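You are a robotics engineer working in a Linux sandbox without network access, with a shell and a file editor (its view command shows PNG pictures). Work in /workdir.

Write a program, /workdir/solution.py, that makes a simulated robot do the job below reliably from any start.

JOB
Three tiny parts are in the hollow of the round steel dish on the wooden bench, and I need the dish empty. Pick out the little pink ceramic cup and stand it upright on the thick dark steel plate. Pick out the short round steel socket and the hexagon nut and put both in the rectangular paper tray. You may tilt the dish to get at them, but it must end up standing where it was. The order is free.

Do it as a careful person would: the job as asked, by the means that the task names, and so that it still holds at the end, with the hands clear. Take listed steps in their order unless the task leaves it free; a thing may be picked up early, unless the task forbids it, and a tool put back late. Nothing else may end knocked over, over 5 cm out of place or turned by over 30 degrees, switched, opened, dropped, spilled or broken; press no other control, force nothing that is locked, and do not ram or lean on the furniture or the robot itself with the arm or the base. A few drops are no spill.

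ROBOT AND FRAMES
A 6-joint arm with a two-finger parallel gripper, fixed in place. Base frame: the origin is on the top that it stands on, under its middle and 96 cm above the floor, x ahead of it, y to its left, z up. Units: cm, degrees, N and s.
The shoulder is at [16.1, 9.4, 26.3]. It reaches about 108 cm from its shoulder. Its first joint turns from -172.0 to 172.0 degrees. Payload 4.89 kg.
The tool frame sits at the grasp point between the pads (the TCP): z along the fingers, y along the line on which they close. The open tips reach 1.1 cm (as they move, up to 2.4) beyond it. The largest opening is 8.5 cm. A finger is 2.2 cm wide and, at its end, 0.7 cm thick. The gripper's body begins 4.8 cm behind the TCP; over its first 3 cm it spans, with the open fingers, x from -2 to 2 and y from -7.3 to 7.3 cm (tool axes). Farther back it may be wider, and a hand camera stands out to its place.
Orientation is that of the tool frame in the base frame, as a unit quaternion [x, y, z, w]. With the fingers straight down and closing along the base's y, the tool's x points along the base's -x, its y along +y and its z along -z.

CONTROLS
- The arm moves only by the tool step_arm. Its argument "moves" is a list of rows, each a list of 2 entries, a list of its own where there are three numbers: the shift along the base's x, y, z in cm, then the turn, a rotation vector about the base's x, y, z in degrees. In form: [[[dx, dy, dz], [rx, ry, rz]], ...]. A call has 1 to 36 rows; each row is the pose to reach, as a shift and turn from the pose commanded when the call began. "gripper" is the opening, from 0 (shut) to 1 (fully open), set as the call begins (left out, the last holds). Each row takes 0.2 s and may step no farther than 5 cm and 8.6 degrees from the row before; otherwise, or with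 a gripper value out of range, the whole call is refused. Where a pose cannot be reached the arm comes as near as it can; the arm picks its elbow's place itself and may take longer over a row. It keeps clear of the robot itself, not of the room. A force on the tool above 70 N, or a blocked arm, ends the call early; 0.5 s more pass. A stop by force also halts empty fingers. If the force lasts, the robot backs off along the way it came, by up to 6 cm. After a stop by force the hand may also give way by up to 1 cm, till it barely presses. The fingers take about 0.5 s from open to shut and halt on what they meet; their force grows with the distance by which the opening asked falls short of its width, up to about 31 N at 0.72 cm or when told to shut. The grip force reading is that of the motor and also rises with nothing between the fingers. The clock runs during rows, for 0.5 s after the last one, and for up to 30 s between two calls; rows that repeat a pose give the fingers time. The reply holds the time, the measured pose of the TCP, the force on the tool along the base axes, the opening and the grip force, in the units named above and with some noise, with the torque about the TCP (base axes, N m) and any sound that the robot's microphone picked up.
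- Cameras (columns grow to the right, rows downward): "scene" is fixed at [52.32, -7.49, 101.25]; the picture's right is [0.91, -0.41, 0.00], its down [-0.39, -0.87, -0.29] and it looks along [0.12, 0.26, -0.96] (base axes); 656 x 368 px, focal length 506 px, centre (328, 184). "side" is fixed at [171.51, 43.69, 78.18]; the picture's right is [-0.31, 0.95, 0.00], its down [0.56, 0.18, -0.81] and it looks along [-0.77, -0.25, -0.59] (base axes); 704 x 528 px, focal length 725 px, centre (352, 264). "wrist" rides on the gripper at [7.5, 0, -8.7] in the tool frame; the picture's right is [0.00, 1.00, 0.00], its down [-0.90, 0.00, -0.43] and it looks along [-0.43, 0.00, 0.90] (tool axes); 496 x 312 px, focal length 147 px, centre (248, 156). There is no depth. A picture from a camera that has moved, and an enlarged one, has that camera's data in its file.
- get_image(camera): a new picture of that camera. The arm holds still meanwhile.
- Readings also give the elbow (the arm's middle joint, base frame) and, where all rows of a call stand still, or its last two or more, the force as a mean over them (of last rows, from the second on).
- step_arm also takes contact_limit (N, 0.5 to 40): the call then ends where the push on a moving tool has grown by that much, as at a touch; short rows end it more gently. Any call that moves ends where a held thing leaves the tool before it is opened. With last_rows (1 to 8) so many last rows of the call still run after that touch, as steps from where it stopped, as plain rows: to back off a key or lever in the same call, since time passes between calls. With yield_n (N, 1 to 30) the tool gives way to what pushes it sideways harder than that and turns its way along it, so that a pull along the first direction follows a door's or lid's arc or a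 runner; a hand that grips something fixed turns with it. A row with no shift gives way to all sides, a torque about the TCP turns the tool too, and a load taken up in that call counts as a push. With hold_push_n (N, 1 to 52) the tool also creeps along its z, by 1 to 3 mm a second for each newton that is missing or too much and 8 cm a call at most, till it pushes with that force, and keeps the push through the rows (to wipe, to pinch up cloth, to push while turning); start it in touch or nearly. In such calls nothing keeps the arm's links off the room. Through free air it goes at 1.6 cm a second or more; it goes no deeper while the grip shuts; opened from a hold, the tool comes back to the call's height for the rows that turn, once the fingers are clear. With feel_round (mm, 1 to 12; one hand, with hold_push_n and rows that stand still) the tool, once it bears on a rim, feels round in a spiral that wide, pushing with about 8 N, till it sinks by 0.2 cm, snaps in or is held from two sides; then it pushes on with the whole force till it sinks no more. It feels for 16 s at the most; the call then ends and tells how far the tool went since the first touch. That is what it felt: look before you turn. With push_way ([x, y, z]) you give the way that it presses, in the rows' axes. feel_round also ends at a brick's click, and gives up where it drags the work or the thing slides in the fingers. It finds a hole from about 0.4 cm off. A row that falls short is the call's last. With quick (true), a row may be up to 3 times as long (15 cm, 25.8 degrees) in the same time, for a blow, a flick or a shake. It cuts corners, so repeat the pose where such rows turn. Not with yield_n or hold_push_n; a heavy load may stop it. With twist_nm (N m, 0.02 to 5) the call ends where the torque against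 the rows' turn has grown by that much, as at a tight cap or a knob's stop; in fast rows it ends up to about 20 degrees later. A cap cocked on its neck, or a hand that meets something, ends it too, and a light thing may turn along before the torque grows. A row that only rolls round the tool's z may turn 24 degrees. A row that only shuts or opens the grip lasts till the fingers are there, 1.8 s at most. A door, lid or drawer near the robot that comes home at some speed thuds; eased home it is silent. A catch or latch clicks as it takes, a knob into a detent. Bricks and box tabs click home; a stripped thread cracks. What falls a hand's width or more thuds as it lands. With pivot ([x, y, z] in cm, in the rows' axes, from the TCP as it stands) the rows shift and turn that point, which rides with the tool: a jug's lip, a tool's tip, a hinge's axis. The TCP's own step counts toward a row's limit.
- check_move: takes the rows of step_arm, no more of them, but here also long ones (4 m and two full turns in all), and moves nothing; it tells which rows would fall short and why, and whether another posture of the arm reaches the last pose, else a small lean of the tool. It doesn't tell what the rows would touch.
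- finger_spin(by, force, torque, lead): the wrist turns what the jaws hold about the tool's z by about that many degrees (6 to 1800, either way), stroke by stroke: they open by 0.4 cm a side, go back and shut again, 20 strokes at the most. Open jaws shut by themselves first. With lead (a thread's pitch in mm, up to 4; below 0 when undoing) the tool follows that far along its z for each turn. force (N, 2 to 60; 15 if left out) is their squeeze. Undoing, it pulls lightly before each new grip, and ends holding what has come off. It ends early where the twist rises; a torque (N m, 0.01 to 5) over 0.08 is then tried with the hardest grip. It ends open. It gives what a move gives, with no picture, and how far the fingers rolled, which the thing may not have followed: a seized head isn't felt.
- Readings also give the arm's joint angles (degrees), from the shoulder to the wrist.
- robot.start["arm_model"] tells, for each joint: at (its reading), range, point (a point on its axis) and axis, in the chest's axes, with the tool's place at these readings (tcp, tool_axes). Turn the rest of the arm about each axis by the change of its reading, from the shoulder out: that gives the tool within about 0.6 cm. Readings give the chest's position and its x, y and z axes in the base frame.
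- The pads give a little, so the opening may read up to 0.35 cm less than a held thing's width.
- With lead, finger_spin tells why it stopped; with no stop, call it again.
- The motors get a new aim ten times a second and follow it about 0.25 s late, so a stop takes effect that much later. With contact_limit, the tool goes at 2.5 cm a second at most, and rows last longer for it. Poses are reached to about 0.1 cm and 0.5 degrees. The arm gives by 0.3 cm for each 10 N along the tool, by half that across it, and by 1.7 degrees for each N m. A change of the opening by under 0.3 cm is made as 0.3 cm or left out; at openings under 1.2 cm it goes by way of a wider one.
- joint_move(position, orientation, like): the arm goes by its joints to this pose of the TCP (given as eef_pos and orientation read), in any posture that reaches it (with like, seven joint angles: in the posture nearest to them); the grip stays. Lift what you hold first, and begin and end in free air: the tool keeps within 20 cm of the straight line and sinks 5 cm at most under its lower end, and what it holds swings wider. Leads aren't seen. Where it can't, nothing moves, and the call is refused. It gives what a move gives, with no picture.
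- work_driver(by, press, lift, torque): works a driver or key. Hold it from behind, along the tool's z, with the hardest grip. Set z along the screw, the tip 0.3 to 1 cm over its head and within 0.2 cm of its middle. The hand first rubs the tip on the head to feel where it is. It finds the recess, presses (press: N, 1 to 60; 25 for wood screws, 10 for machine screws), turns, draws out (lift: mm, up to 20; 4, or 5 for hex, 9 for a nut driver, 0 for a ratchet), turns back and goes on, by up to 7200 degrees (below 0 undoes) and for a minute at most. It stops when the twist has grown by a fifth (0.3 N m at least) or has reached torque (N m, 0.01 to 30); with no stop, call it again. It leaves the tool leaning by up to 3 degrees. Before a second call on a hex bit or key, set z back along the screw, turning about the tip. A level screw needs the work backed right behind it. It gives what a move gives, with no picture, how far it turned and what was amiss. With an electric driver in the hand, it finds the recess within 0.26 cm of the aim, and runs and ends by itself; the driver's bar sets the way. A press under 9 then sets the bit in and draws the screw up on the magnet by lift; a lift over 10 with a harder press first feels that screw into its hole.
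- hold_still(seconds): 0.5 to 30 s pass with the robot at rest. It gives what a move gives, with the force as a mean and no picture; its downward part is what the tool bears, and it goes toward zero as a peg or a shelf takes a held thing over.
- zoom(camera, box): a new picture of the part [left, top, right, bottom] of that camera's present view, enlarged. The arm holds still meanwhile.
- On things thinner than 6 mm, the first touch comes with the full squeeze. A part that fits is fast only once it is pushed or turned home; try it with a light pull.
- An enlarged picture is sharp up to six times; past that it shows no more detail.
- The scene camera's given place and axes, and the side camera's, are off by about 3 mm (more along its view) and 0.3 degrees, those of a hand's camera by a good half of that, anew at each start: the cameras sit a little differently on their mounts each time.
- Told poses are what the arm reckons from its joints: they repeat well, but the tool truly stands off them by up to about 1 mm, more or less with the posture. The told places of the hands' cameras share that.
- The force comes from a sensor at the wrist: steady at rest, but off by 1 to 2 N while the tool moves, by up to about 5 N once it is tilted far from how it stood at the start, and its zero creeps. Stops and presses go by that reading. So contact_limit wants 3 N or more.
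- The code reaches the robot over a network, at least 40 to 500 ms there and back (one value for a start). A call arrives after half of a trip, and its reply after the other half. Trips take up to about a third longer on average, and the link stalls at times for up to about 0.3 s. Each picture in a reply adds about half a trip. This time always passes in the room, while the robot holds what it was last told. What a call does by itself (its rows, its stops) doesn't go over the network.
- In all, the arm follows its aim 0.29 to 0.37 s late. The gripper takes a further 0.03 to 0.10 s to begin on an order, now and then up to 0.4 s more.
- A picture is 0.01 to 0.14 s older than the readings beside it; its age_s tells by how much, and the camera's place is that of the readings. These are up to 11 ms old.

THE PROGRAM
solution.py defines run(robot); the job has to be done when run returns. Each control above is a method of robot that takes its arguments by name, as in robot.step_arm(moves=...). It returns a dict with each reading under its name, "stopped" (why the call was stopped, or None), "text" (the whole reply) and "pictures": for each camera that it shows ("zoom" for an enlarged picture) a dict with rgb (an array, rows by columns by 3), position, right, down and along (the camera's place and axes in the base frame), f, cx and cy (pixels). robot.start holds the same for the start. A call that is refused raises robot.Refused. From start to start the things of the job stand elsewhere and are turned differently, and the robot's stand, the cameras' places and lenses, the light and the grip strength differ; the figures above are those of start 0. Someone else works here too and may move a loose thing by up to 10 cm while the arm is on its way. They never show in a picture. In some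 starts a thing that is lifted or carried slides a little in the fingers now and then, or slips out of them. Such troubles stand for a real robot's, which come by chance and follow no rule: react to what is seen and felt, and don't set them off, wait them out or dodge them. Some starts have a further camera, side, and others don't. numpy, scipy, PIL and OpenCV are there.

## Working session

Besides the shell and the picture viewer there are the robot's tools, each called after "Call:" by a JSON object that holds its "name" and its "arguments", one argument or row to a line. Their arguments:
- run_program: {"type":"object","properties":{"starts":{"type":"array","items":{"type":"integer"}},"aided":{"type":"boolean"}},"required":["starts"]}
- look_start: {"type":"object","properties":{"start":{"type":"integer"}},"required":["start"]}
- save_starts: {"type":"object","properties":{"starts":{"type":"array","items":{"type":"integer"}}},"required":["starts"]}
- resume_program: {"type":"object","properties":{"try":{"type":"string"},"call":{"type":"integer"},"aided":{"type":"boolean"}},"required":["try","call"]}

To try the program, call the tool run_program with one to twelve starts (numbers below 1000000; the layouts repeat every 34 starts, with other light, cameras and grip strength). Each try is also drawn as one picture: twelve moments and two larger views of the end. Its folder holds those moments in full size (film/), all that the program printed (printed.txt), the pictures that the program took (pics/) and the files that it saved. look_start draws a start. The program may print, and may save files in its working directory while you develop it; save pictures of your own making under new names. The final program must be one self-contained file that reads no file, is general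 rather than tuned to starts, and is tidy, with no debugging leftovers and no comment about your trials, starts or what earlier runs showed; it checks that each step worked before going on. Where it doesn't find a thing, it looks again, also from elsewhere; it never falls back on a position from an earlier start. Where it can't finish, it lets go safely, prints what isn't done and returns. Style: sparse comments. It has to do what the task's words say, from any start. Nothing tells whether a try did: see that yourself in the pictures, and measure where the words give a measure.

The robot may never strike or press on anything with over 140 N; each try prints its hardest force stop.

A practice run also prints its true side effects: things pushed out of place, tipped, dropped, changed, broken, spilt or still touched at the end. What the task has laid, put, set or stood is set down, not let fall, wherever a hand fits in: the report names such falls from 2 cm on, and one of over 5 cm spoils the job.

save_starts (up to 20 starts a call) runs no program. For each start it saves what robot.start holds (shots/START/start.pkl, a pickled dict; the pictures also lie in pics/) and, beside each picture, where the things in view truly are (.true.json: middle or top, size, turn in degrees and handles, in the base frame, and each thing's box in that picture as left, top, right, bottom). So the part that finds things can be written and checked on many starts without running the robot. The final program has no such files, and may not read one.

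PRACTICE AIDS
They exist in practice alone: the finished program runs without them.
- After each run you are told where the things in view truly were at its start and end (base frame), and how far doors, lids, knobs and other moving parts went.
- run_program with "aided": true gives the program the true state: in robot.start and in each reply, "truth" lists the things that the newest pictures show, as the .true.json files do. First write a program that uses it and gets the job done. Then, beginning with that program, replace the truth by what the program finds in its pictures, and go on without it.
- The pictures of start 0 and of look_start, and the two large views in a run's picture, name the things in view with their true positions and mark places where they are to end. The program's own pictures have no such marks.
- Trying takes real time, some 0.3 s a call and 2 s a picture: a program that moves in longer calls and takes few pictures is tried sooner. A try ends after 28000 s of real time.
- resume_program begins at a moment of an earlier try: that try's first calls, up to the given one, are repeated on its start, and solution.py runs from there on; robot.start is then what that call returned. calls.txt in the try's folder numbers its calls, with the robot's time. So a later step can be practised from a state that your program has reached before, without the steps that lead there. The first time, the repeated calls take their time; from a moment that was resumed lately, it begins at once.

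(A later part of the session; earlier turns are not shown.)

```bash
cd /workdir && ls && cat mk.sh && cat p_job.py
```

```text
aided.py
dev.py
geo.py
kin.py
mk.sh
p_arm.py
p_find.py
p_job.py
p_part.py
p_view.py
pics
runs
sheet.py
shots
showlog.py
solution.py
start0
summ.py
t1.py
t10.py
t2.py
t3.py
t4.py
t5.py
t6.py
t7.py
t8.py
t9.py
t_aid.py
t_spy.py
tmp
#!/bin/bash
cd /workdir
cat p_arm.py p_view.py p_find.py p_part.py p_job.py > solution.py
[ "$1" = spy ] && cat t_spy.py >> solution.py
python -c "import ast;ast.parse(open('solution.py').read())" && wc -l solution.py


FLOORS = {"dish": DISH_FLOOR[1], "plate": PLATE_TOP, "tray": TRAY_FLOOR, "bench": 0.0}
TARGETS = {"cup": "plate", "socket": "tray", "nut": "tray"}
HOVER, WALL_GAP = 10.5, 0.8
HOLDER_SEEN, PART_SEEN, JUG_SEEN = 0.3, 0.22, 0.56


class Bench:
    """What is known to stand on the bench."""

    def __init__(self):
        self.z, self.jug = None, None
        self.holders, self.parts = {}, {}
        self.sides, self.walls, self.first_views = [], [], []

    def holder_of(self, point):
        return next((k for k, place in self.holders.items() if beyond(k, point, place) < -0.3), "bench")

    def kinds_in(self, holder):
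        return [kind for kind, part in self.parts.items() if self.holder_of(part.foot) == holder]

    def done(self, kind):
        return kind in self.kinds_in(TARGETS[kind]) and not (kind == "cup" and self.parts[kind].lying)

    def bare(self, cells, margin):
        """Which cells of a grid lie this far from the edges and the holders, on wood that had no marks."""
        wood = np.max([ndimage.minimum_filter(view.read(view.wood, cells), 3) for view in self.first_views], axis=0)
        gaps = [offset - cells @ n for n, offset in self.sides]
        gaps += [beyond(kind, cells, place) for kind, place in self.holders.items()]
        return (wood > 0.5) & (np.min(gaps, axis=0) > margin)

    def room(self, pose, width, skip=None):
        """The least gap between the hand and what rises from the bench."""
        points = pose[:3] + hand_points(width) @ tool_axes(pose[3:]).T
        height, gaps = points[:, 2] - self.z, []
        for kind, place in self.holders.items():
            out = beyond(kind, points, place)
            if kind == "plate":
                gaps.append(np.maximum(out, 8 * (height - PLATE_TOP) + 1))
            else:
                top = DISH_RIM[1] if kind == "dish" else TRAY_TOP
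                inner_wall = np.interp(height, [FLOORS[kind], top], [-1.25, -0.3])
                gaps.append(np.max([inner_wall - out, out - 0.15, height - top], axis=0))
        for part in self.parts.values():
            if part.kind != skip:
                gaps.append(np.maximum(part.distance(points), points[:, 2] - part.foot[2] - 2 * part.rise))
        if self.jug is not None:
            # The slope makes up for the handle, whose side isn't known.
            gaps.append(np.maximum((flat_distance(points.T, self.jug) - 7) / 3, height - JUG_RIM[1]))
        return np.min(gaps)

    def wall_gap(self, pose, links):
        hand = pose[:3] + hand_points(FULL_OPEN) @ tool_axes(pose[3:]).T
        return min((offset - max((hand @ n).max(), *(centre @ n + radius for centre, radius in links))
                    for n, offset in self.walls), default=np.inf)


@dataclass
class Hold:
    """A part in the fingers, with its middle and axes in the tool frame."""
    kind: str
    grasp: np.ndarray
    width: float
    middle: np.ndarray
    axes: np.ndarray

    @classmethod
    def of(cls, part, grasp, width=1.8):
        rotation = tool_axes(grasp[3:])
        return cls(part.kind, grasp, width, (part.middle - grasp[:3]) @ rotation, part.axes @ rotation)

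    @property
    def opening(self):
        return round(self.width + 1.1, 1)

    @property
    def upright_pitch(self):
        """The hand's pitch at which the part would stand; None if it can't be stood from this grip."""
        x, y, z = self.axes[2]
        pitch = np.degrees(np.arctan2(-x, -z))
        return pitch if abs(y) < 0.3 and abs(pitch) < 52 else None

    def resting(self, spot, angles):
        """The pose at which the part, or else the hand, meets the ground at this spot."""
        rotation, (end, radius) = tool_axes(angles), SHAPES[self.kind][0][0]
        middle, steep = rotation @ self.middle, min(abs(rotation[2] @ self.axes[2]), 1)
        part_below = radius * np.sqrt(1 - steep ** 2) - end * steep - middle[2]
        hand_below = -(hand_points(self.width) @ rotation[2]).min()
        return np.r_[(spot - middle)[:2], spot[2] + max(part_below, hand_below), angles]


def grasp_pose(part, heading, pitch, shift):
    """The pads' lowest corner stays just off the ground, and their overlap is centred on the part."""
    gap, tilt = 0.15 + 0.12 * part.rise, np.radians(abs(pitch)) + 1e-6
    bite = part.rise + 0.15 - gap
    ahead = min(bite / np.sin(tilt), 2.2) / np.cos(tilt) / 2 - bite * np.tan(tilt)
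    side = 1 if pitch >= 0 else -1
    corner = part.foot + gap * UP + (shift - side * ahead) * unit(heading)
    if part.kind == "cup" and part.lying:
        corner -= 0.3 * (unit(part.yaw) @ unit(heading)) * unit(heading)
    return np.r_[corner - tool_axes([heading, pitch, 0]) @ [1.1 * side, 0, TIP], heading, pitch, 0]


def identify(views, kinds, feet, sure):
    """The parts that the views show at any of these points, each place given to its best match."""
    found = {}
    fits = [part for kind in kinds for part in candidates(views, kind, feet)] if len(feet) else []
    for part in sorted(fits, key=lambda p: -p.belief):
        if part.belief > sure and part.kind not in found and all(p.distance(part.foot) > 0.4 for p in found.values()):
            found[part.kind] = part
    return found


class Job:
    def __init__(self, robot):
        self.robot, self.arm, self.bench = robot, Arm(robot), Bench()
        self.mount = View(robot.start["pictures"]["wrist"]), self.arm.pose[:3], self.arm.rotation
        self.lens_error, self.hold, self.last_held = np.zeros(3), None, {}

    # Moving

    def posture_gap(self, pose):
        links = self.arm.links(pose)
        return self.bench.wall_gap(pose, links) if links else -np.inf

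    def way_to(self, goal):
        """The lowest way that keeps off everything, as a list of poses; None if there is none."""
        bench, here, width = self.bench, self.arm.pose, round(self.arm.width, 1)
        room = min(1.8, bench.room(here, width) - 0.2, bench.room(goal, width) - 0.2)
        gap = min(WALL_GAP - 0.4, self.posture_gap(here) - 0.3)
        for level in bench.z + np.array([HOVER, 14, 20, 26]):
            way = [raised(p, level) for p in (here, goal) if p[2] < level - 0.5] + [goal]
            poses = [p for a, b in zip([here] + way, way) for p in self.arm.path(a, b, 3)]
            if all(bench.room(p, width) >= room for p in poses) and all(self.posture_gap(p) >= gap for p in poses[::2]):
                return way
        return None

    def feasible(self, options, width, skip=None):
        """The options (cost, pose) that leave hand and arm room, cheapest first."""
        rated = [(cost + 1.5 * max(0, 1 - room), pose) for cost, pose in options
                 if (room := self.bench.room(pose, width, skip)) > -0.15]
        rated.sort(key=lambda option: option[0])
        return (option for option in rated if self.posture_gap(option[1]) > WALL_GAP)

    def approach(self, options, width, skip=None):
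        """Go to the best option, or hover over it if it lies low; None if there is no way to any."""
        for _, pose in itertools.islice(self.feasible(options, width, skip), 40):
            way = self.way_to(raised(pose, max(pose[2], self.bench.z + HOVER)))
            if way and self.arm.can_pass(*way, pose):
                for point in way:
                    self.go(point, 2.5 if self.hold else 3.5)
                return pose
        return None

    def reach(self, pose, stride, **options):
        """False if the hand met something on the way."""
        arrived = self.arm.move(pose, stride, **options)
        if self.hold:
            self.last_held[self.hold.kind] = self.arm.pose[:3]
            if self.arm.width < 0.5:
                self.hold = None
                raise Trouble("it slipped from the fingers")
        if self.arm.blocked:
            self.bench.walls = [(n, offset - 2) for n, offset in self.bench.walls]
            raise Trouble("the arm met something")
        return arrived

    def go(self, pose, stride, **options):
        if not self.reach(pose, stride, **options):
            raise Trouble("a move was cut short")

    def rise(self):
        if self.arm.pose[2] < self.bench.z + HOVER - 0.5:
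            self.reach(raised(self.arm.pose, self.bench.z + HOVER), 1.5)

    # Looking

    def picture(self, point=None, radius=None):
        """A wrist picture, enlarged round the point if a radius is given."""
        rotation = self.arm.rotation
        if radius is None:
            view = View(self.robot.get_image(camera="wrist")["pictures"]["wrist"])
        else:
            first, tcp, axes = self.mount
            point = tcp + axes @ ((point[:3] - self.arm.pose[:3]) @ rotation)
            half = max(radius * first.scale(point), 20)
            middle = np.clip(first.project(point), 8, first.size - 8)
            box = np.clip([middle - half, middle + half], 0, first.size)
            view = View(self.robot.zoom(camera="wrist", box=[int(v) for v in box.flat])["pictures"]["zoom"])
        view.eye += rotation @ self.lens_error
        return view

    def look(self, point, radius=None, others=(), height=22, back=4):
        """Take a picture of this place from a stand that differs from the other views'."""
        out, point, options = self.arm.azimuth(point), np.r_[point[:2], self.bench.z + 1], []
        for pitch, roll in itertools.product((0, 10, 20, 30, 40, -12, -24), (0, -12, 12, -24, 24)):
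            rotation = tool_axes([out, pitch, roll])
            for side, behind, above in itertools.product((-4, 4, 0, -9, 9), (0, 5, 10, 16, 24, -6, -12), (0, 5, 12)):
                lens = point + side * unit(out + 90) - (back + behind) * unit(out) + (height + above) * UP
                x, y, z = (point - lens) @ rotation
                if 0 < -x / z < 0.36 and abs(y / z) < 0.5 and all(np.linalg.norm(lens - v.eye) > 7 for v in others):
                    cost = 0.1 * (abs(abs(side) - 4) + abs(behind) + above) + 0.02 * (abs(pitch) + abs(roll))
                    pose = np.r_[lens - rotation @ LENS, out, pitch, roll]
                    if pose[2] > self.bench.z + HOVER and self.bench.room(pose, FULL_OPEN) > 1.5:
                        options.append((cost + 0.002 * flat_distance(pose, self.arm.pose), pose))
        if self.approach(options, FULL_OPEN) is None:
            raise Trouble("there is no stand to look from")
        return self.picture(point, radius)

    def look_twice(self, point, radius, height=22):
        first = self.look(point, radius, height=height)
        return [first, self.look(point, radius, [first], height)]

    def fixed_views(self):
        names = [name for name in self.robot.start["pictures"] if name != "wrist"]
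        return [View(self.robot.get_image(camera=name)["pictures"][name]) for name in names]

    def search(self, kind, views, centre, heights):
        score, place = best(find_holder(kind, [view], centre, 70, heights) for view in views)
        if score > HOLDER_SEEN:
            self.bench.holders[kind] = place
        return score > HOLDER_SEEN

    def map_bench(self, views):
        bench, dish = self.bench, self.bench.holders["dish"]
        bench.first_views = views
        bench.sides, walls = find_bench(views, bench.z, dish)
        bench.walls = [(n, offset) for n, offset in walls if offset - self.arm.hub @ n > 15]
        score, jug = find_jug(views, dish[:3])
        bench.jug = jug if score > JUG_SEEN else None

    def survey(self):
        bench, scene = self.bench, View(self.robot.start["pictures"]["scene"])
        centre, views = scene.cast(scene.centre, 0), [scene]
        for turn in (0, 15, -15, None):
            if self.search("dish", views, centre, range(-20, 13, 4)):
                break
            if turn is None:
                raise Trouble("the dish was not found")
            out = self.arm.azimuth(centre) + turn
            self.arm.move(np.r_[self.arm.hub + 55 * unit(out) + 30 * UP, out, 15, 0])
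            views = self.fixed_views() + [self.picture()]
        dish = bench.holders["dish"]
        bench.z = dish[2]
        self.map_bench(views)
        if self.arm.pose[2] < bench.z + 20:
            self.go(raised(self.arm.pose, bench.z + 21), 3.5)
        self.arm.grip(FULL_OPEN)
        overview = self.look(dish, height=33)
        score, error = lens_error(overview, self.arm.pose[:3], self.arm.rotation)
        if score > 0.4:
            self.lens_error = error
            overview.eye += self.arm.rotation @ error
        close = self.look_twice(dish, 12, 28)
        score, dish = best(fit_holder("dish", close, dish + [0, 0, dz, 0], True) for dz in (-3, -1.5, 0, 1.5))
        if score < HOLDER_SEEN:
            raise Trouble("the dish could not be measured")
        bench.z, bench.holders["dish"] = dish[2], dish
        views = [scene, overview]
        for kind in ("plate", "tray"):
            for reach in (25, -25, None):
                if self.search(kind, views, dish, [bench.z]):
                    break
                if reach is None:
                    raise Trouble(f"the {kind} was not found")
                views += [self.look(dish[:3] + reach * unit(self.arm.azimuth(dish)), height=35)] + self.fixed_views()
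        self.map_bench(views)
        views.append(self.look(bench.holders["plate"], height=35, back=14))
        self.track("plate", views[-1:])
        self.map_bench(views)

    def track(self, kind, views):
        """Find a holder again near where it was; returns how far it is from there."""
        bench, old = self.bench, self.bench.holders[kind]
        guesses = [old, find_holder(kind, views, old, 12, [bench.z])[1]]
        score, place = best(fit_holder(kind, views, guess) for guess in guesses)
        if score < HOLDER_SEEN:
            return np.inf
        turn = wrap(place[3] - old[3], 180)
        if flat_distance(old, place) > 1:
            for part in (bench.parts[k] for k in bench.kinds_in(kind)):
                part.foot = place[:3] + Rotation.from_euler("z", turn, degrees=True).apply(part.foot - old[:3])
        bench.holders[kind] = place
        return flat_distance(old, place) + 0.05 * abs(turn)

    def inspect(self, holder, kinds, sure=PART_SEEN):
        """Look into a holder from two stands, and from a third if a part that should be there isn't seen."""
        bench, expected = self.bench, self.bench.kinds_in(holder)
        views = [self.look(bench.holders[holder], 10.5)]
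        if self.track(holder, views) > 3:
            self.track(holder, [self.picture()])
            views = [self.look(bench.holders[holder], 10.5)]
        for _ in range(2):
            views.append(self.look(bench.holders[holder], 10.5, views))
            self.track(holder, views[-2:])
            place = bench.holders[holder]
            feet = grid(place[:3] + FLOORS[holder] * UP, 9, 0.3).reshape(-1, 3)
            feet = feet[beyond(holder, feet, place) < (-0.3 if holder == "plate" else -1.5)]
            found = identify(views[-2:], {*kinds, *expected}, feet, sure)
            if all(kind in found for kind in expected):
                break
        bench.parts = {kind: part for kind, part in bench.parts.items() if kind not in expected} | found
        return found

    def scan(self, kind, centre, radius):
        """Look for a part on the open bench, where something has come to lie on bare wood."""
        views = self.look_twice(centre, radius + 2, 22 if radius < 10 else 28)
        cells = grid(np.r_[centre[:2], self.bench.z], radius * (1 if radius < 10 else 1.5), 0.3)
        covered = [ndimage.minimum_filter(view.read(view.wood, cells + 0.6 * UP, 1), 3) < 0.5 for view in views]
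        feet = cells[self.bench.bare(cells, -0.5) & np.all(covered, axis=0)]
        feet = feet[[all(p.distance(foot) > 0.5 for p in self.bench.parts.values()) for foot in feet]]
        part = identify(views, [kind], feet, PART_SEEN * (1 if radius < 10 else 0.7)).get(kind)
        return part if radius < 10 or not part else self.scan(kind, part.foot, 4)

    def locate(self, kind):
        """Look where the part was last, then in all holders, then round them."""
        bench = self.bench
        near = bench.parts[kind].foot if kind in bench.parts else self.last_held.get(kind, bench.holders["dish"][:3])
        places = [(holder, place) for holder, place in bench.holders.items()]
        places += [("bench", near)] + [("bench", place) for place in bench.holders.values()]
        places.sort(key=lambda p: flat_distance(p[1], near) + 12 * (p[0] != bench.holder_of(near)))
        for holder, place in places:
            if holder != "bench":
                self.inspect(holder, [k for k in TARGETS if k == kind or k not in bench.parts])
            else:
                bench.parts.pop(kind, None)
                if part := self.scan(kind, place, 15):
                    bench.parts[kind] = part
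            if kind in bench.kinds_in(holder):
                return bench.parts[kind]
        raise Trouble("it was not found")

    def measure_hold(self):
        """See how the part sits in the fingers now; returns how far it has slid."""
        hold, tcp, rotation = self.hold, self.arm.pose[:3], self.arm.rotation
        if hold.kind == "nut":
            return 0
        views = [self.picture(tcp + rotation @ hold.middle, 4.5)]

        def changed(down, ahead, tilt):
            turn = Rotation.from_euler("y", tilt, degrees=True).as_matrix()
            return hold.middle - down * rotation[2] + [ahead, 0, 0], hold.axes @ turn.T

        def score(change, blur):
            middle, axes = changed(*change)
            doubt = 0.01 * abs(change[0]) + 0.03 * abs(change[1]) + 0.0015 * abs(change[2])
            return likeness(views, hold.kind, tcp + rotation @ middle, axes @ rotation.T, blur) - doubt

        guesses = [np.array([down, 0, tilt]) for down in np.arange(-0.6, 2.5, 0.2) for tilt in (-20, -10, 0, 10, 20)]
        guesses.sort(key=lambda change: -score(change, 0.08))
        match, change = best(climb(lambda c: score(c, 0.04), guess, [0.1, 0.1, 4]) for guess in guesses[:4])
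        if match < PART_SEEN:
            return 0
        hold.middle, hold.axes = changed(change[0], change[1], change[2] * (abs(change[2]) > 6))
        return np.hypot(*change[:2]) + 0.04 * abs(change[2])

    # Handling

    def plate_options(self, hold):
        """Spots beside the weld bead."""
        place = self.bench.holders["plate"]
        for u, v, turn in itertools.product(np.linspace(-6, 6, 9), (-2.5, 2.5), (0, -25, 25, -60, 60, -90, 90)):
            spot = place[:3] + u * unit(place[3]) + v * unit(place[3] + 90) + PLATE_TOP * UP
            if hold.upright_pitch is not None:
                angles = [self.arm.azimuth(spot) + turn, hold.upright_pitch, 0]
                yield 0.004 * abs(turn) + 0.012 * u * u, hold.resting(spot, angles)

    def tray_options(self, hold):
        place, now = self.bench.holders["tray"], self.arm.pose[3]
        out, pitch = self.arm.azimuth(place), hold.grasp[4] if abs(hold.grasp[4]) < 20 else 0
        shifts = [u * unit(place[3]) + v * unit(place[3] + 90) for u in (-2.4, 0, 2.4) for v in (-1.8, 0, 1.8)]
        shifts = [s for s in shifts if all(p.distance(place[:3] + s) > 1.7 for p in self.bench.parts.values())]
        leans = [(0, 0)] + [(lean, way) for lean in (9, 17, 25) for way in (90, 135, 180, 225, 270)]
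        for (lean, way), heading in itertools.product(leans, place[3] + np.arange(0, 360, 30)):
            turn = np.radians(out + way - heading)
            angles = [heading, lean * np.cos(turn) if lean else pitch, lean * np.sin(turn)]
            pose = hold.resting(place[:3] + TRAY_FLOOR * UP, angles)
            cost = 0.03 * lean + 0.002 * abs(wrap(heading - out)) + 0.001 * abs(wrap(heading - now))
            for shift in shifts:
                yield cost + 0.3 * (not shift.any()), pose + np.r_[shift, 0, 0, 0]

    def bench_options(self, hold):
        """Free spots to stand the cup on, or else to lay it in line with the arm, for a better grip."""
        cells, pitch = grid(self.bench.holders["dish"][:3], 42, 1), hold.upright_pitch
        for spot in cells[::4, ::4][self.bench.bare(cells, 7)[::4, ::4]]:
            out, radius = self.arm.azimuth(spot), flat_distance(spot, self.arm.hub)
            for turn in (0, -45, 45, -90, 90) if 42 < radius < 75 else ():
                angles = [out + turn, pitch or 0, 0]
                if pitch is not None or abs(tool_axes(angles) @ hold.axes[2] @ unit(out)) > 0.8:
                    cost = 0.03 * abs(radius - 56) + 0.02 * flat_distance(spot, hold.grasp) + 0.003 * abs(turn)
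                    yield cost, hold.resting(spot, angles)

    def grip_cost(self, part, heading, pitch):
        """What is left to do with a part after it has been taken this way."""
        if part.kind != "cup":
            return 0.02 * abs(pitch) if abs(pitch) < 25 else np.inf
        hold = Hold.of(part, grasp_pose(part, heading, pitch, 0))
        option = next(self.feasible(self.plate_options(hold), hold.opening, "cup"), None)
        if option:
            return 0.02 * abs(pitch) + option[0]
        return 0.02 * abs(pitch) + (np.inf if not part.lying else 6 if hold.upright_pitch is None else 3)

    def grasp_options(self, part, endwise):
        out, costs = self.arm.azimuth(part.foot), {}
        if part.lying:
            turns = (90, 270) if endwise else (0, 180)
            pitches = (0, 12, -12, 22, -22) + (() if endwise else (40, 46, -45, -52, -58))
        else:
            turns, pitches = range(0, 360, 10), (0, 8, 16, 24, 31, 37, 42, -8, -16)
        for turn, pitch in itertools.product(turns, pitches):
            heading, key = part.yaw + turn, (turn * part.lying, pitch)
            if key not in costs:
                costs[key] = self.grip_cost(part, heading, pitch)
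            skew = abs(wrap(turn - 30, 60)) * (part.kind == "nut" and not part.lying)
            for shift in (0, -0.3, 0.3, -0.6, 0.6) if costs[key] < np.inf else ():
                cost = costs[key] + 0.002 * abs(wrap(heading - out)) + 0.015 * skew + 0.9 * abs(shift)
                yield cost, grasp_pose(part, heading, pitch, shift)

    def pick(self, part):
        arm, length = self.arm, -2 * SHAPES[part.kind][0][0][0]
        for endwise, width, spare in [(False, 1.8, 1.5), (False, 1.8, 0.8)] + [(True, length, 1.0)] * part.lying:
            arm.grip(width + spare)
            grasp = self.approach(self.grasp_options(part, endwise), round(width + spare, 1), part.kind)
            if grasp is not None:
                break
        else:
            raise Trouble("there is no room for the fingers")
        for above in (2 * part.rise + 1.5, 0):
            self.go(raised(grasp, grasp[2] + above), 1, contact_limit=4)
            seen = fit_part([self.picture(part.middle, 4)], part)
            if seen.score < 0.6 * PART_SEEN or flat_distance(seen.foot, part.foot) > 0.55:
                raise Trouble("it is no longer where it was")
            if above:
                grasp[:3] += (seen.foot - part.foot) @ arm.rotation[:, 1] * arm.rotation[:, 1]
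        arm.grip(0)
        if not width - 0.5 < arm.width < width + 0.4:
            raise Trouble("the fingers missed it")
        self.hold = Hold.of(part, arm.pose, round(arm.width, 1))
        self.hold.middle[1] = 0
        del self.bench.parts[part.kind]
        self.rise()
        if self.measure_hold() > 0.8:
            raise Trouble("it slid in the fingers")

    def put(self):
        hold, holder = self.hold, TARGETS[self.hold.kind]
        for _ in range(5):
            pose = self.approach((self.plate_options if holder == "plate" else self.tray_options)(hold), hold.opening)
            if pose is None:
                break
            slid = self.measure_hold()
            moved = self.track(holder, [self.picture(self.bench.holders[holder], 15)])
            if moved == np.inf:
                self.track(holder, [self.look(self.bench.holders[holder], height=28)])
            if moved < 0.4 and slid < 0.5 and self.set_down(pose):
                return
        pose = self.approach(self.bench_options(hold), hold.opening) if holder == "plate" else None
        if pose is None or not self.set_down(pose):
            raise Trouble("it could not be set down")

    def set_down(self, pose):
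        """Lower the part until it is felt to rest, and let go; False if that isn't at about the right height."""
        arm, hold = self.arm, self.hold
        rests = (self.reach(raised(pose, pose[2] + 2.1), 1, contact_limit=4)
                 and not self.reach(raised(pose, pose[2] - 0.9), 0.25, contact_limit=3))
        if rests:
            spot, axis = arm.pose[:3] + arm.rotation @ hold.middle, arm.rotation @ hold.axes[2]
            spot[2] = self.bench.z + FLOORS[self.bench.holder_of(spot)]
            arm.move(raised(arm.pose, arm.pose[2] + 0.12))
            arm.grip(hold.opening)
            self.hold = None
            self.last_held[hold.kind] = spot
            self.bench.parts[hold.kind] = Part(hold.kind, spot, bearing(axis), bool(axis[2] < 0.7))
        self.rise()
        if rests:
            arm.grip(FULL_OPEN)
        return rests

    def let_go(self):
        """Put a held part back where it was taken, and get the open hand clear."""
        for _ in range(3):
            try:
                if self.hold:
                    self.rise()
                    pose = self.approach([(0, self.hold.grasp)], self.hold.opening)
                    self.set_down(self.arm.pose if pose is None else pose)
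                else:
                    self.arm.grip(max(self.arm.width + 0.8, 2.9))
                    self.rise()
                    self.arm.grip(FULL_OPEN)
                if not self.hold:
                    return
            except Trouble:
                continue
        raise Trouble("the hand could not be freed")

    def work(self):
        bench, tries = self.bench, dict.fromkeys(TARGETS, 0)
        self.survey()
        for _ in range(3):
            while todo := [kind for kind in TARGETS if not bench.done(kind) and tries[kind] < 8]:
                kind = min(todo, key=lambda k: tries[k] // 3)
                tries[kind] += 1
                try:
                    part = self.locate(kind)
                    if not bench.done(kind):
                        self.pick(part)
                        self.put()
                        if bench.done(kind):
                            self.inspect(TARGETS[kind], [kind])
                except Trouble as trouble:
                    print(f"The {kind}: {trouble}.")
                    self.let_go()
            if not self.inspect("dish", TARGETS, 0.28):
                break


def run(robot):
    job = Job(robot)
    try:
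        job.work()
    except (Trouble, robot.Refused) as trouble:
        print(f"Stopped: {trouble}.")
    left = [kind for kind in TARGETS if not job.bench.done(kind)]
    print(f"Not in place: {', '.join(left)}." if left else "Done.")
```

```bash
cd /workdir && cat p_arm.py p_view.py
```

```text
import itertools
from dataclasses import dataclass
from functools import cache, cached_property

import cv2
import numpy as np
from scipy import ndimage, optimize
from scipy.spatial.transform import Rotation

UP = np.array([0.0, 0.0, 1.0])
FULL_OPEN = 8.5
TIP = 2.4
LENS = np.array([7.5, 0.0, -8.7])
# Joint, distance along its axis, radius.
JOINT_BALLS = [(2, -1, 6.5), (2, 15, 6.5), (3, 2.8, 4.5), (4, 0, 6.5), (5, -10, 6.5)]


class Trouble(Exception):
    """A step that did not work."""


def wrap(angle, period=360):
    return (angle + period / 2) % period - period / 2


def unit(angle):
    a = np.radians(angle)
    return np.stack([np.cos(a), np.sin(a), 0 * a], -1)


def bearing(v):
    return np.degrees(np.arctan2(v[1], v[0]))


def flat_distance(a, b):
    return np.hypot(a[0] - b[0], a[1] - b[1])


def tool_axes(angles):
    """Angles are heading, pitch and roll; at zero the fingers point down."""
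    return Rotation.from_euler("ZYX", np.multiply(angles, [1, -1, 1]), degrees=True).as_matrix() * [-1, 1, -1]


def raised(pose, z):
    return np.r_[pose[:2], z, pose[3:]]


class Arm:
    """Kinematics and moves. A pose is x, y, z, heading, pitch, roll."""

    def __init__(self, robot):
        self.robot, self.state = robot, robot.start
        model, chest = robot.start["arm_model"], np.array(robot.start["chest position"])
        self.used = np.linalg.norm(model["axis"], axis=1) > 0.5
        self.at, self.limits, self.axes = (np.array(model[k])[self.used] for k in ("at", "range", "axis"))
        self.points = np.array(model["point"])[self.used] + chest
        self.tcp, self.tool = model["tcp"] + chest, np.array(model["tool_axes"]).T
        self.hub = self.points[0] * [1, 1, 0]

    @property
    def rotation(self):
        return Rotation.from_quat(self.state["orientation"]).as_matrix()

    @property
    def pose(self):
        angles = Rotation.from_matrix(self.rotation * [-1, 1, -1]).as_euler("ZYX", degrees=True)
        return np.r_[self.state["eef_pos"], angles * [1, -1, 1]]

    @property
    def width(self):
        return self.state["grip_width"]

    @property
    def blocked(self):
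        return "blocked" in self.state["text"] or "leant on" in self.state["text"]

    def azimuth(self, point):
        return bearing(point[:2] - self.hub[:2])

    def forward(self, joints):
        turn, shift, points, axes = np.eye(3), np.zeros(3), [], []
        steps = Rotation.from_rotvec(self.axes * (joints - self.at)[:, None], degrees=True).as_matrix()
        for point, axis, step in zip(self.points, self.axes, steps):
            points.append(turn @ point + shift)
            axes.append(turn @ axis)
            shift, turn = shift + turn @ (point - step @ point), turn @ step
        return turn @ self.tcp + shift, turn @ self.tool, np.array(points), np.array(axes)

    def links(self, pose):
        """Balls (centre, radius) round the joints at this pose, elbow up; None if it is out of reach."""
        base, goal = self.azimuth(pose) - 12, tool_axes(pose[3:])
        joints = np.array([base, 30, 90, 120, 90, wrap(base - pose[3])])
        for _ in range(25):
            tcp, tool, points, axes = self.forward(joints)
            error = np.r_[pose[:3] - tcp, 30 * Rotation.from_matrix(goal @ tool.T).as_rotvec()]
            if np.linalg.norm(error) < 0.03:
                if not (14 < joints[2] < 156.5 and abs(joints[5]) < 165):
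                    return None
                return [(points[k] + along * axes[k], radius) for k, along, radius in JOINT_BALLS]
            jacobian = np.r_[np.cross(axes, tcp - points).T, 30 * axes.T]
            step = np.linalg.solve(jacobian.T @ jacobian + 2 * np.eye(6), jacobian.T @ error)
            joints = np.clip(joints + np.degrees(step * min(1, 0.5 / abs(step).max())), *self.limits.T)
        return None

    def path(self, start, end, stride):
        """Poses along an arc round the first joint, eased at both ends."""
        a, b = (np.array([flat_distance(p, self.hub), self.azimuth(p), p[2],
                          wrap(p[3] - self.azimuth(p) + 12) - 12, p[4], p[5]]) for p in (start, end))
        d = b - a
        length = np.linalg.norm([d[0], np.radians(d[1]) * max(a[0], b[0]), d[2]])
        turn = np.linalg.norm([d[1] + d[3], d[4], d[5]])
        count = int(np.ceil(1.25 * max(length / stride, turn / 7, 0.1)))
        u = np.arange(1, count + 1) / count
        steps = a + d * (u - 0.04 * np.sin(2 * np.pi * u))[:, None]
        return [np.r_[self.hub + r * unit(az) + z * UP, az + h, p, q] for r, az, z, h, p, q in steps]

    def rows(self, poses):
        here, back = self.pose[:3], self.rotation.T
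        return [[(p[:3] - here).tolist(), Rotation.from_matrix(tool_axes(p[3:]) @ back).as_rotvec(degrees=True).tolist()]
                for p in poses]

    def can_pass(self, *poses):
        route = [p for a, b in zip((self.pose,) + poses, poses) for p in self.path(a, b, 12)]
        picks = np.unique(np.linspace(0, len(route) - 1, 36).round().astype(int))
        try:
            return "fall short" not in self.robot.check_move(moves=self.rows([route[k] for k in picks]))["text"]
        except self.robot.Refused:
            return False

    def move(self, pose, stride=3.5, **options):
        """True if the move ran to its end."""
        route = self.path(self.pose, pose, stride)
        for k in range(0, len(route), 28):
            rows = self.rows(route[k:k + 28])
            self.state = self.robot.step_arm(moves=rows + rows[-1:], **options)
            if self.state["stopped"]:
                return False
            if "out of reach" in self.state["text"]:
                self.rest()
                return False
        return True

    def rest(self, **options):
        self.state = self.robot.step_arm(moves=[[[0, 0, 0], [0, 0, 0]]] * 2, **options)

    def grip(self, width):
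        self.rest(gripper=float(np.clip(width / FULL_OPEN, 0, 1)))


@cache
def hand_points(width):
    """Points on the outline of the hand at this opening, in the tool frame."""
    a = width / 2
    back = np.sqrt(5.7 ** 2 - (a - 0.5) ** 2) - 5.7
    knuckle, outer = np.array([a + 3.4, -2.7 + back]), np.array([6.4 + 0.11 * width, -7.3])
    slabs = [(1.1, a + y, z + back) for y in (0, 0.7) for z in (2.3, 1.2, 0, -1.4)]
    slabs += [(0.75, a + 1.4, z + back) for z in (1.75, 0.6, -0.8)]
    slabs += [(1.4, a + 1.6, -1.9 + back), (0.7, a + 3.0, -2.1 + back), (1.8, a + 1.3, -4), (2, 2, -4.8), (2, 4, -8)]
    slabs += [(0.8, *(knuckle + k * (outer - knuckle))) for k in (0, 0.25, 0.5, 0.75, 1)]
    points = [(i * x, j * y, z) for x, y, z in slabs for i in (-1, 0, 1) for j in (-1, 1)]
    points += [(x, y, z) for x, z in ((-5.5, -8.3), (-5.5, -12), (6.4, -9.4), (8.6, -8.4), (9.9, -10.7))
               for y in (-2, 0, 2)]
    points += [(*(r * unit(k)[:2]), z) for r, z in ((3.9, -10), (3.9, -15), (4.6, -21)) for k in range(0, 360, 45)]
    return np.array(points)


class View:
    """A picture with its camera."""

    def __init__(self, picture):
        self.rgb = np.asarray(picture["rgb"], np.float32)
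        self.eye = np.array(picture["position"], float)
        self.axes = np.array([picture[k] for k in ("right", "down", "along")], float)
        self.f, self.centre = float(picture["f"]), np.array([picture["cx"], picture["cy"]]) - 0.5
        self.size = np.array(self.rgb.shape[1::-1])
        self.fields = {}

    def project(self, points):
        local = (points - self.eye) @ self.axes.T
        return self.centre + self.f * local[..., :2] / np.maximum(local[..., 2:], 1e-3)

    def cast(self, pixels, z):
        rays = (np.asarray(pixels) - self.centre) / self.f @ self.axes[:2] + self.axes[2]
        return self.eye + rays * (z - self.eye[2]) / np.minimum(rays[..., 2:], -1e-3)

    def scale(self, point):
        """Pixels to the centimetre at this point."""
        return self.f / max((point[:3] - self.eye) @ self.axes[2], 1)

    def shows(self, points):
        pixels = self.project(points)
        return ((pixels >= 0) & (pixels <= self.size - 1)).all(-1)

    def read(self, image, points, outside=0):
        return sample(image, self.project(points), outside)

    @cached_property
    def tint(self):
        """Log brightness, warmth (red over blue) and rosiness (red and blue over green)."""
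        r, g, b = np.log(cv2.GaussianBlur(self.rgb, (0, 0), 0.7) + 12).transpose(2, 0, 1)
        return np.dstack([(r + g + b) / 3, r - b, 0.6 * r + 0.4 * b - g])

    @cached_property
    def wood_tint(self):
        tint = self.tint.reshape(-1, 3)
        warm = tint[(tint[:, 1] > 0.2) & (tint[:, 0] > 4.2) & (tint[:, 2] < 0.15)]
        if len(warm) < 50:
            return np.array([5.0, 0.4, 0.03])
        return np.median(warm[warm[:, 1] > 0.7 * np.percentile(warm[:, 1], 90)], axis=0)

    @cached_property
    def wood(self):
        """From 0 for grey, dark or coloured things to 1 for the bench top."""
        light, warmth, rose = (self.tint - self.wood_tint).transpose(2, 0, 1)
        cues = [(warmth + 0.24) / 0.14, (light + 1.0) / 0.3, (0.2 - rose) / 0.08]
        return np.clip(np.min(cues, axis=0), 0, 1).astype(np.float32)

    @cached_property
    def pink(self):
        return np.clip((self.tint[..., 2] - 0.06) / 0.08, 0, 1)

    def edges(self, blur):
        """Sharp edges as doubled angles, blurred by so many pixels."""
        blur = 0 if blur < 0.6 else 2 ** (round(2 * np.log2(blur)) / 2)
        if 0 not in self.fields:
            image = self.tint * np.float32([1, 1.5, 2.5])
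            gx, gy = (cv2.Sobel(image, cv2.CV_32F, k, 1 - k) / 8 for k in (1, 0))
            energy = (gx * gx + gy * gy).sum(2)
            floor = 6 * np.percentile(energy, 30) + 1e-4
            field = np.dstack([(gx * gx - gy * gy).sum(2), (2 * gx * gy).sum(2)])
            self.fields[0] = field / (energy + 0.6 * cv2.GaussianBlur(energy, (0, 0), 3) + floor)[..., None]
        if blur not in self.fields:
            self.fields[blur] = cv2.GaussianBlur(self.fields[0], (0, 0), blur)
        return self.fields[blur]

    def support(self, outline, blur):
        """How well edges of the picture follow outlines, given as points and strokes."""
        points, strokes = outline
        pixels = self.project(points)
        dx, dy = np.moveaxis(self.project(points + 0.01 * strokes) - pixels, -1, 0)
        field = sample(self.edges(blur * self.scale(points.reshape(-1, 3).mean(0))), pixels)
        length = np.hypot(dx, dy) + 1e-9
        return ((field[..., 0] * (dy * dy - dx * dx) - field[..., 1] * 2 * dx * dy) / length).sum(-1) / length.sum(-1)


def sample(image, pixels, outside=0):
    table = np.clip(pixels, -9, 9999).astype(np.float32).reshape(-1, pixels.shape[-2], 2)
    values = cv2.remap(image, table, None, cv2.INTER_LINEAR, borderValue=(outside,) * 3)
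    return values.reshape(pixels.shape[:-1] + image.shape[2:])


def grid(centre, half, step):
    x, y = (np.arange(-h, h + step / 2, step) for h in np.broadcast_to(half, 2))
    return centre + np.stack(np.broadcast_arrays(x[None], y[:, None], 0.0), -1)


def joined(outlines):
    return tuple(np.concatenate(column, -2) for column in zip(*outlines))


def circle(centre, radius, count):
    angles = np.arange(count) * 360 / count
    return centre + radius * unit(angles), unit(angles + 90) * 2 * np.pi * radius / count


def line(a, b, count):
    stroke = np.subtract(b, a) / count
    points = np.linspace(a + stroke / 2, b - stroke / 2, count, axis=-2)
    return points, np.broadcast_to(stroke[..., None, :], points.shape)


def rectangle(centre, yaw, half, corner):
    sides = []
    for k in range(4):
        middle = centre + half[k % 2] * unit(yaw + 90 * k)
        reach = (half[1 - k % 2] - corner) * unit(yaw + 90 * k + 90)
        sides.append(line(middle - reach, middle + reach, int(6 * half[1 - k % 2])))
    return joined(sides)
```

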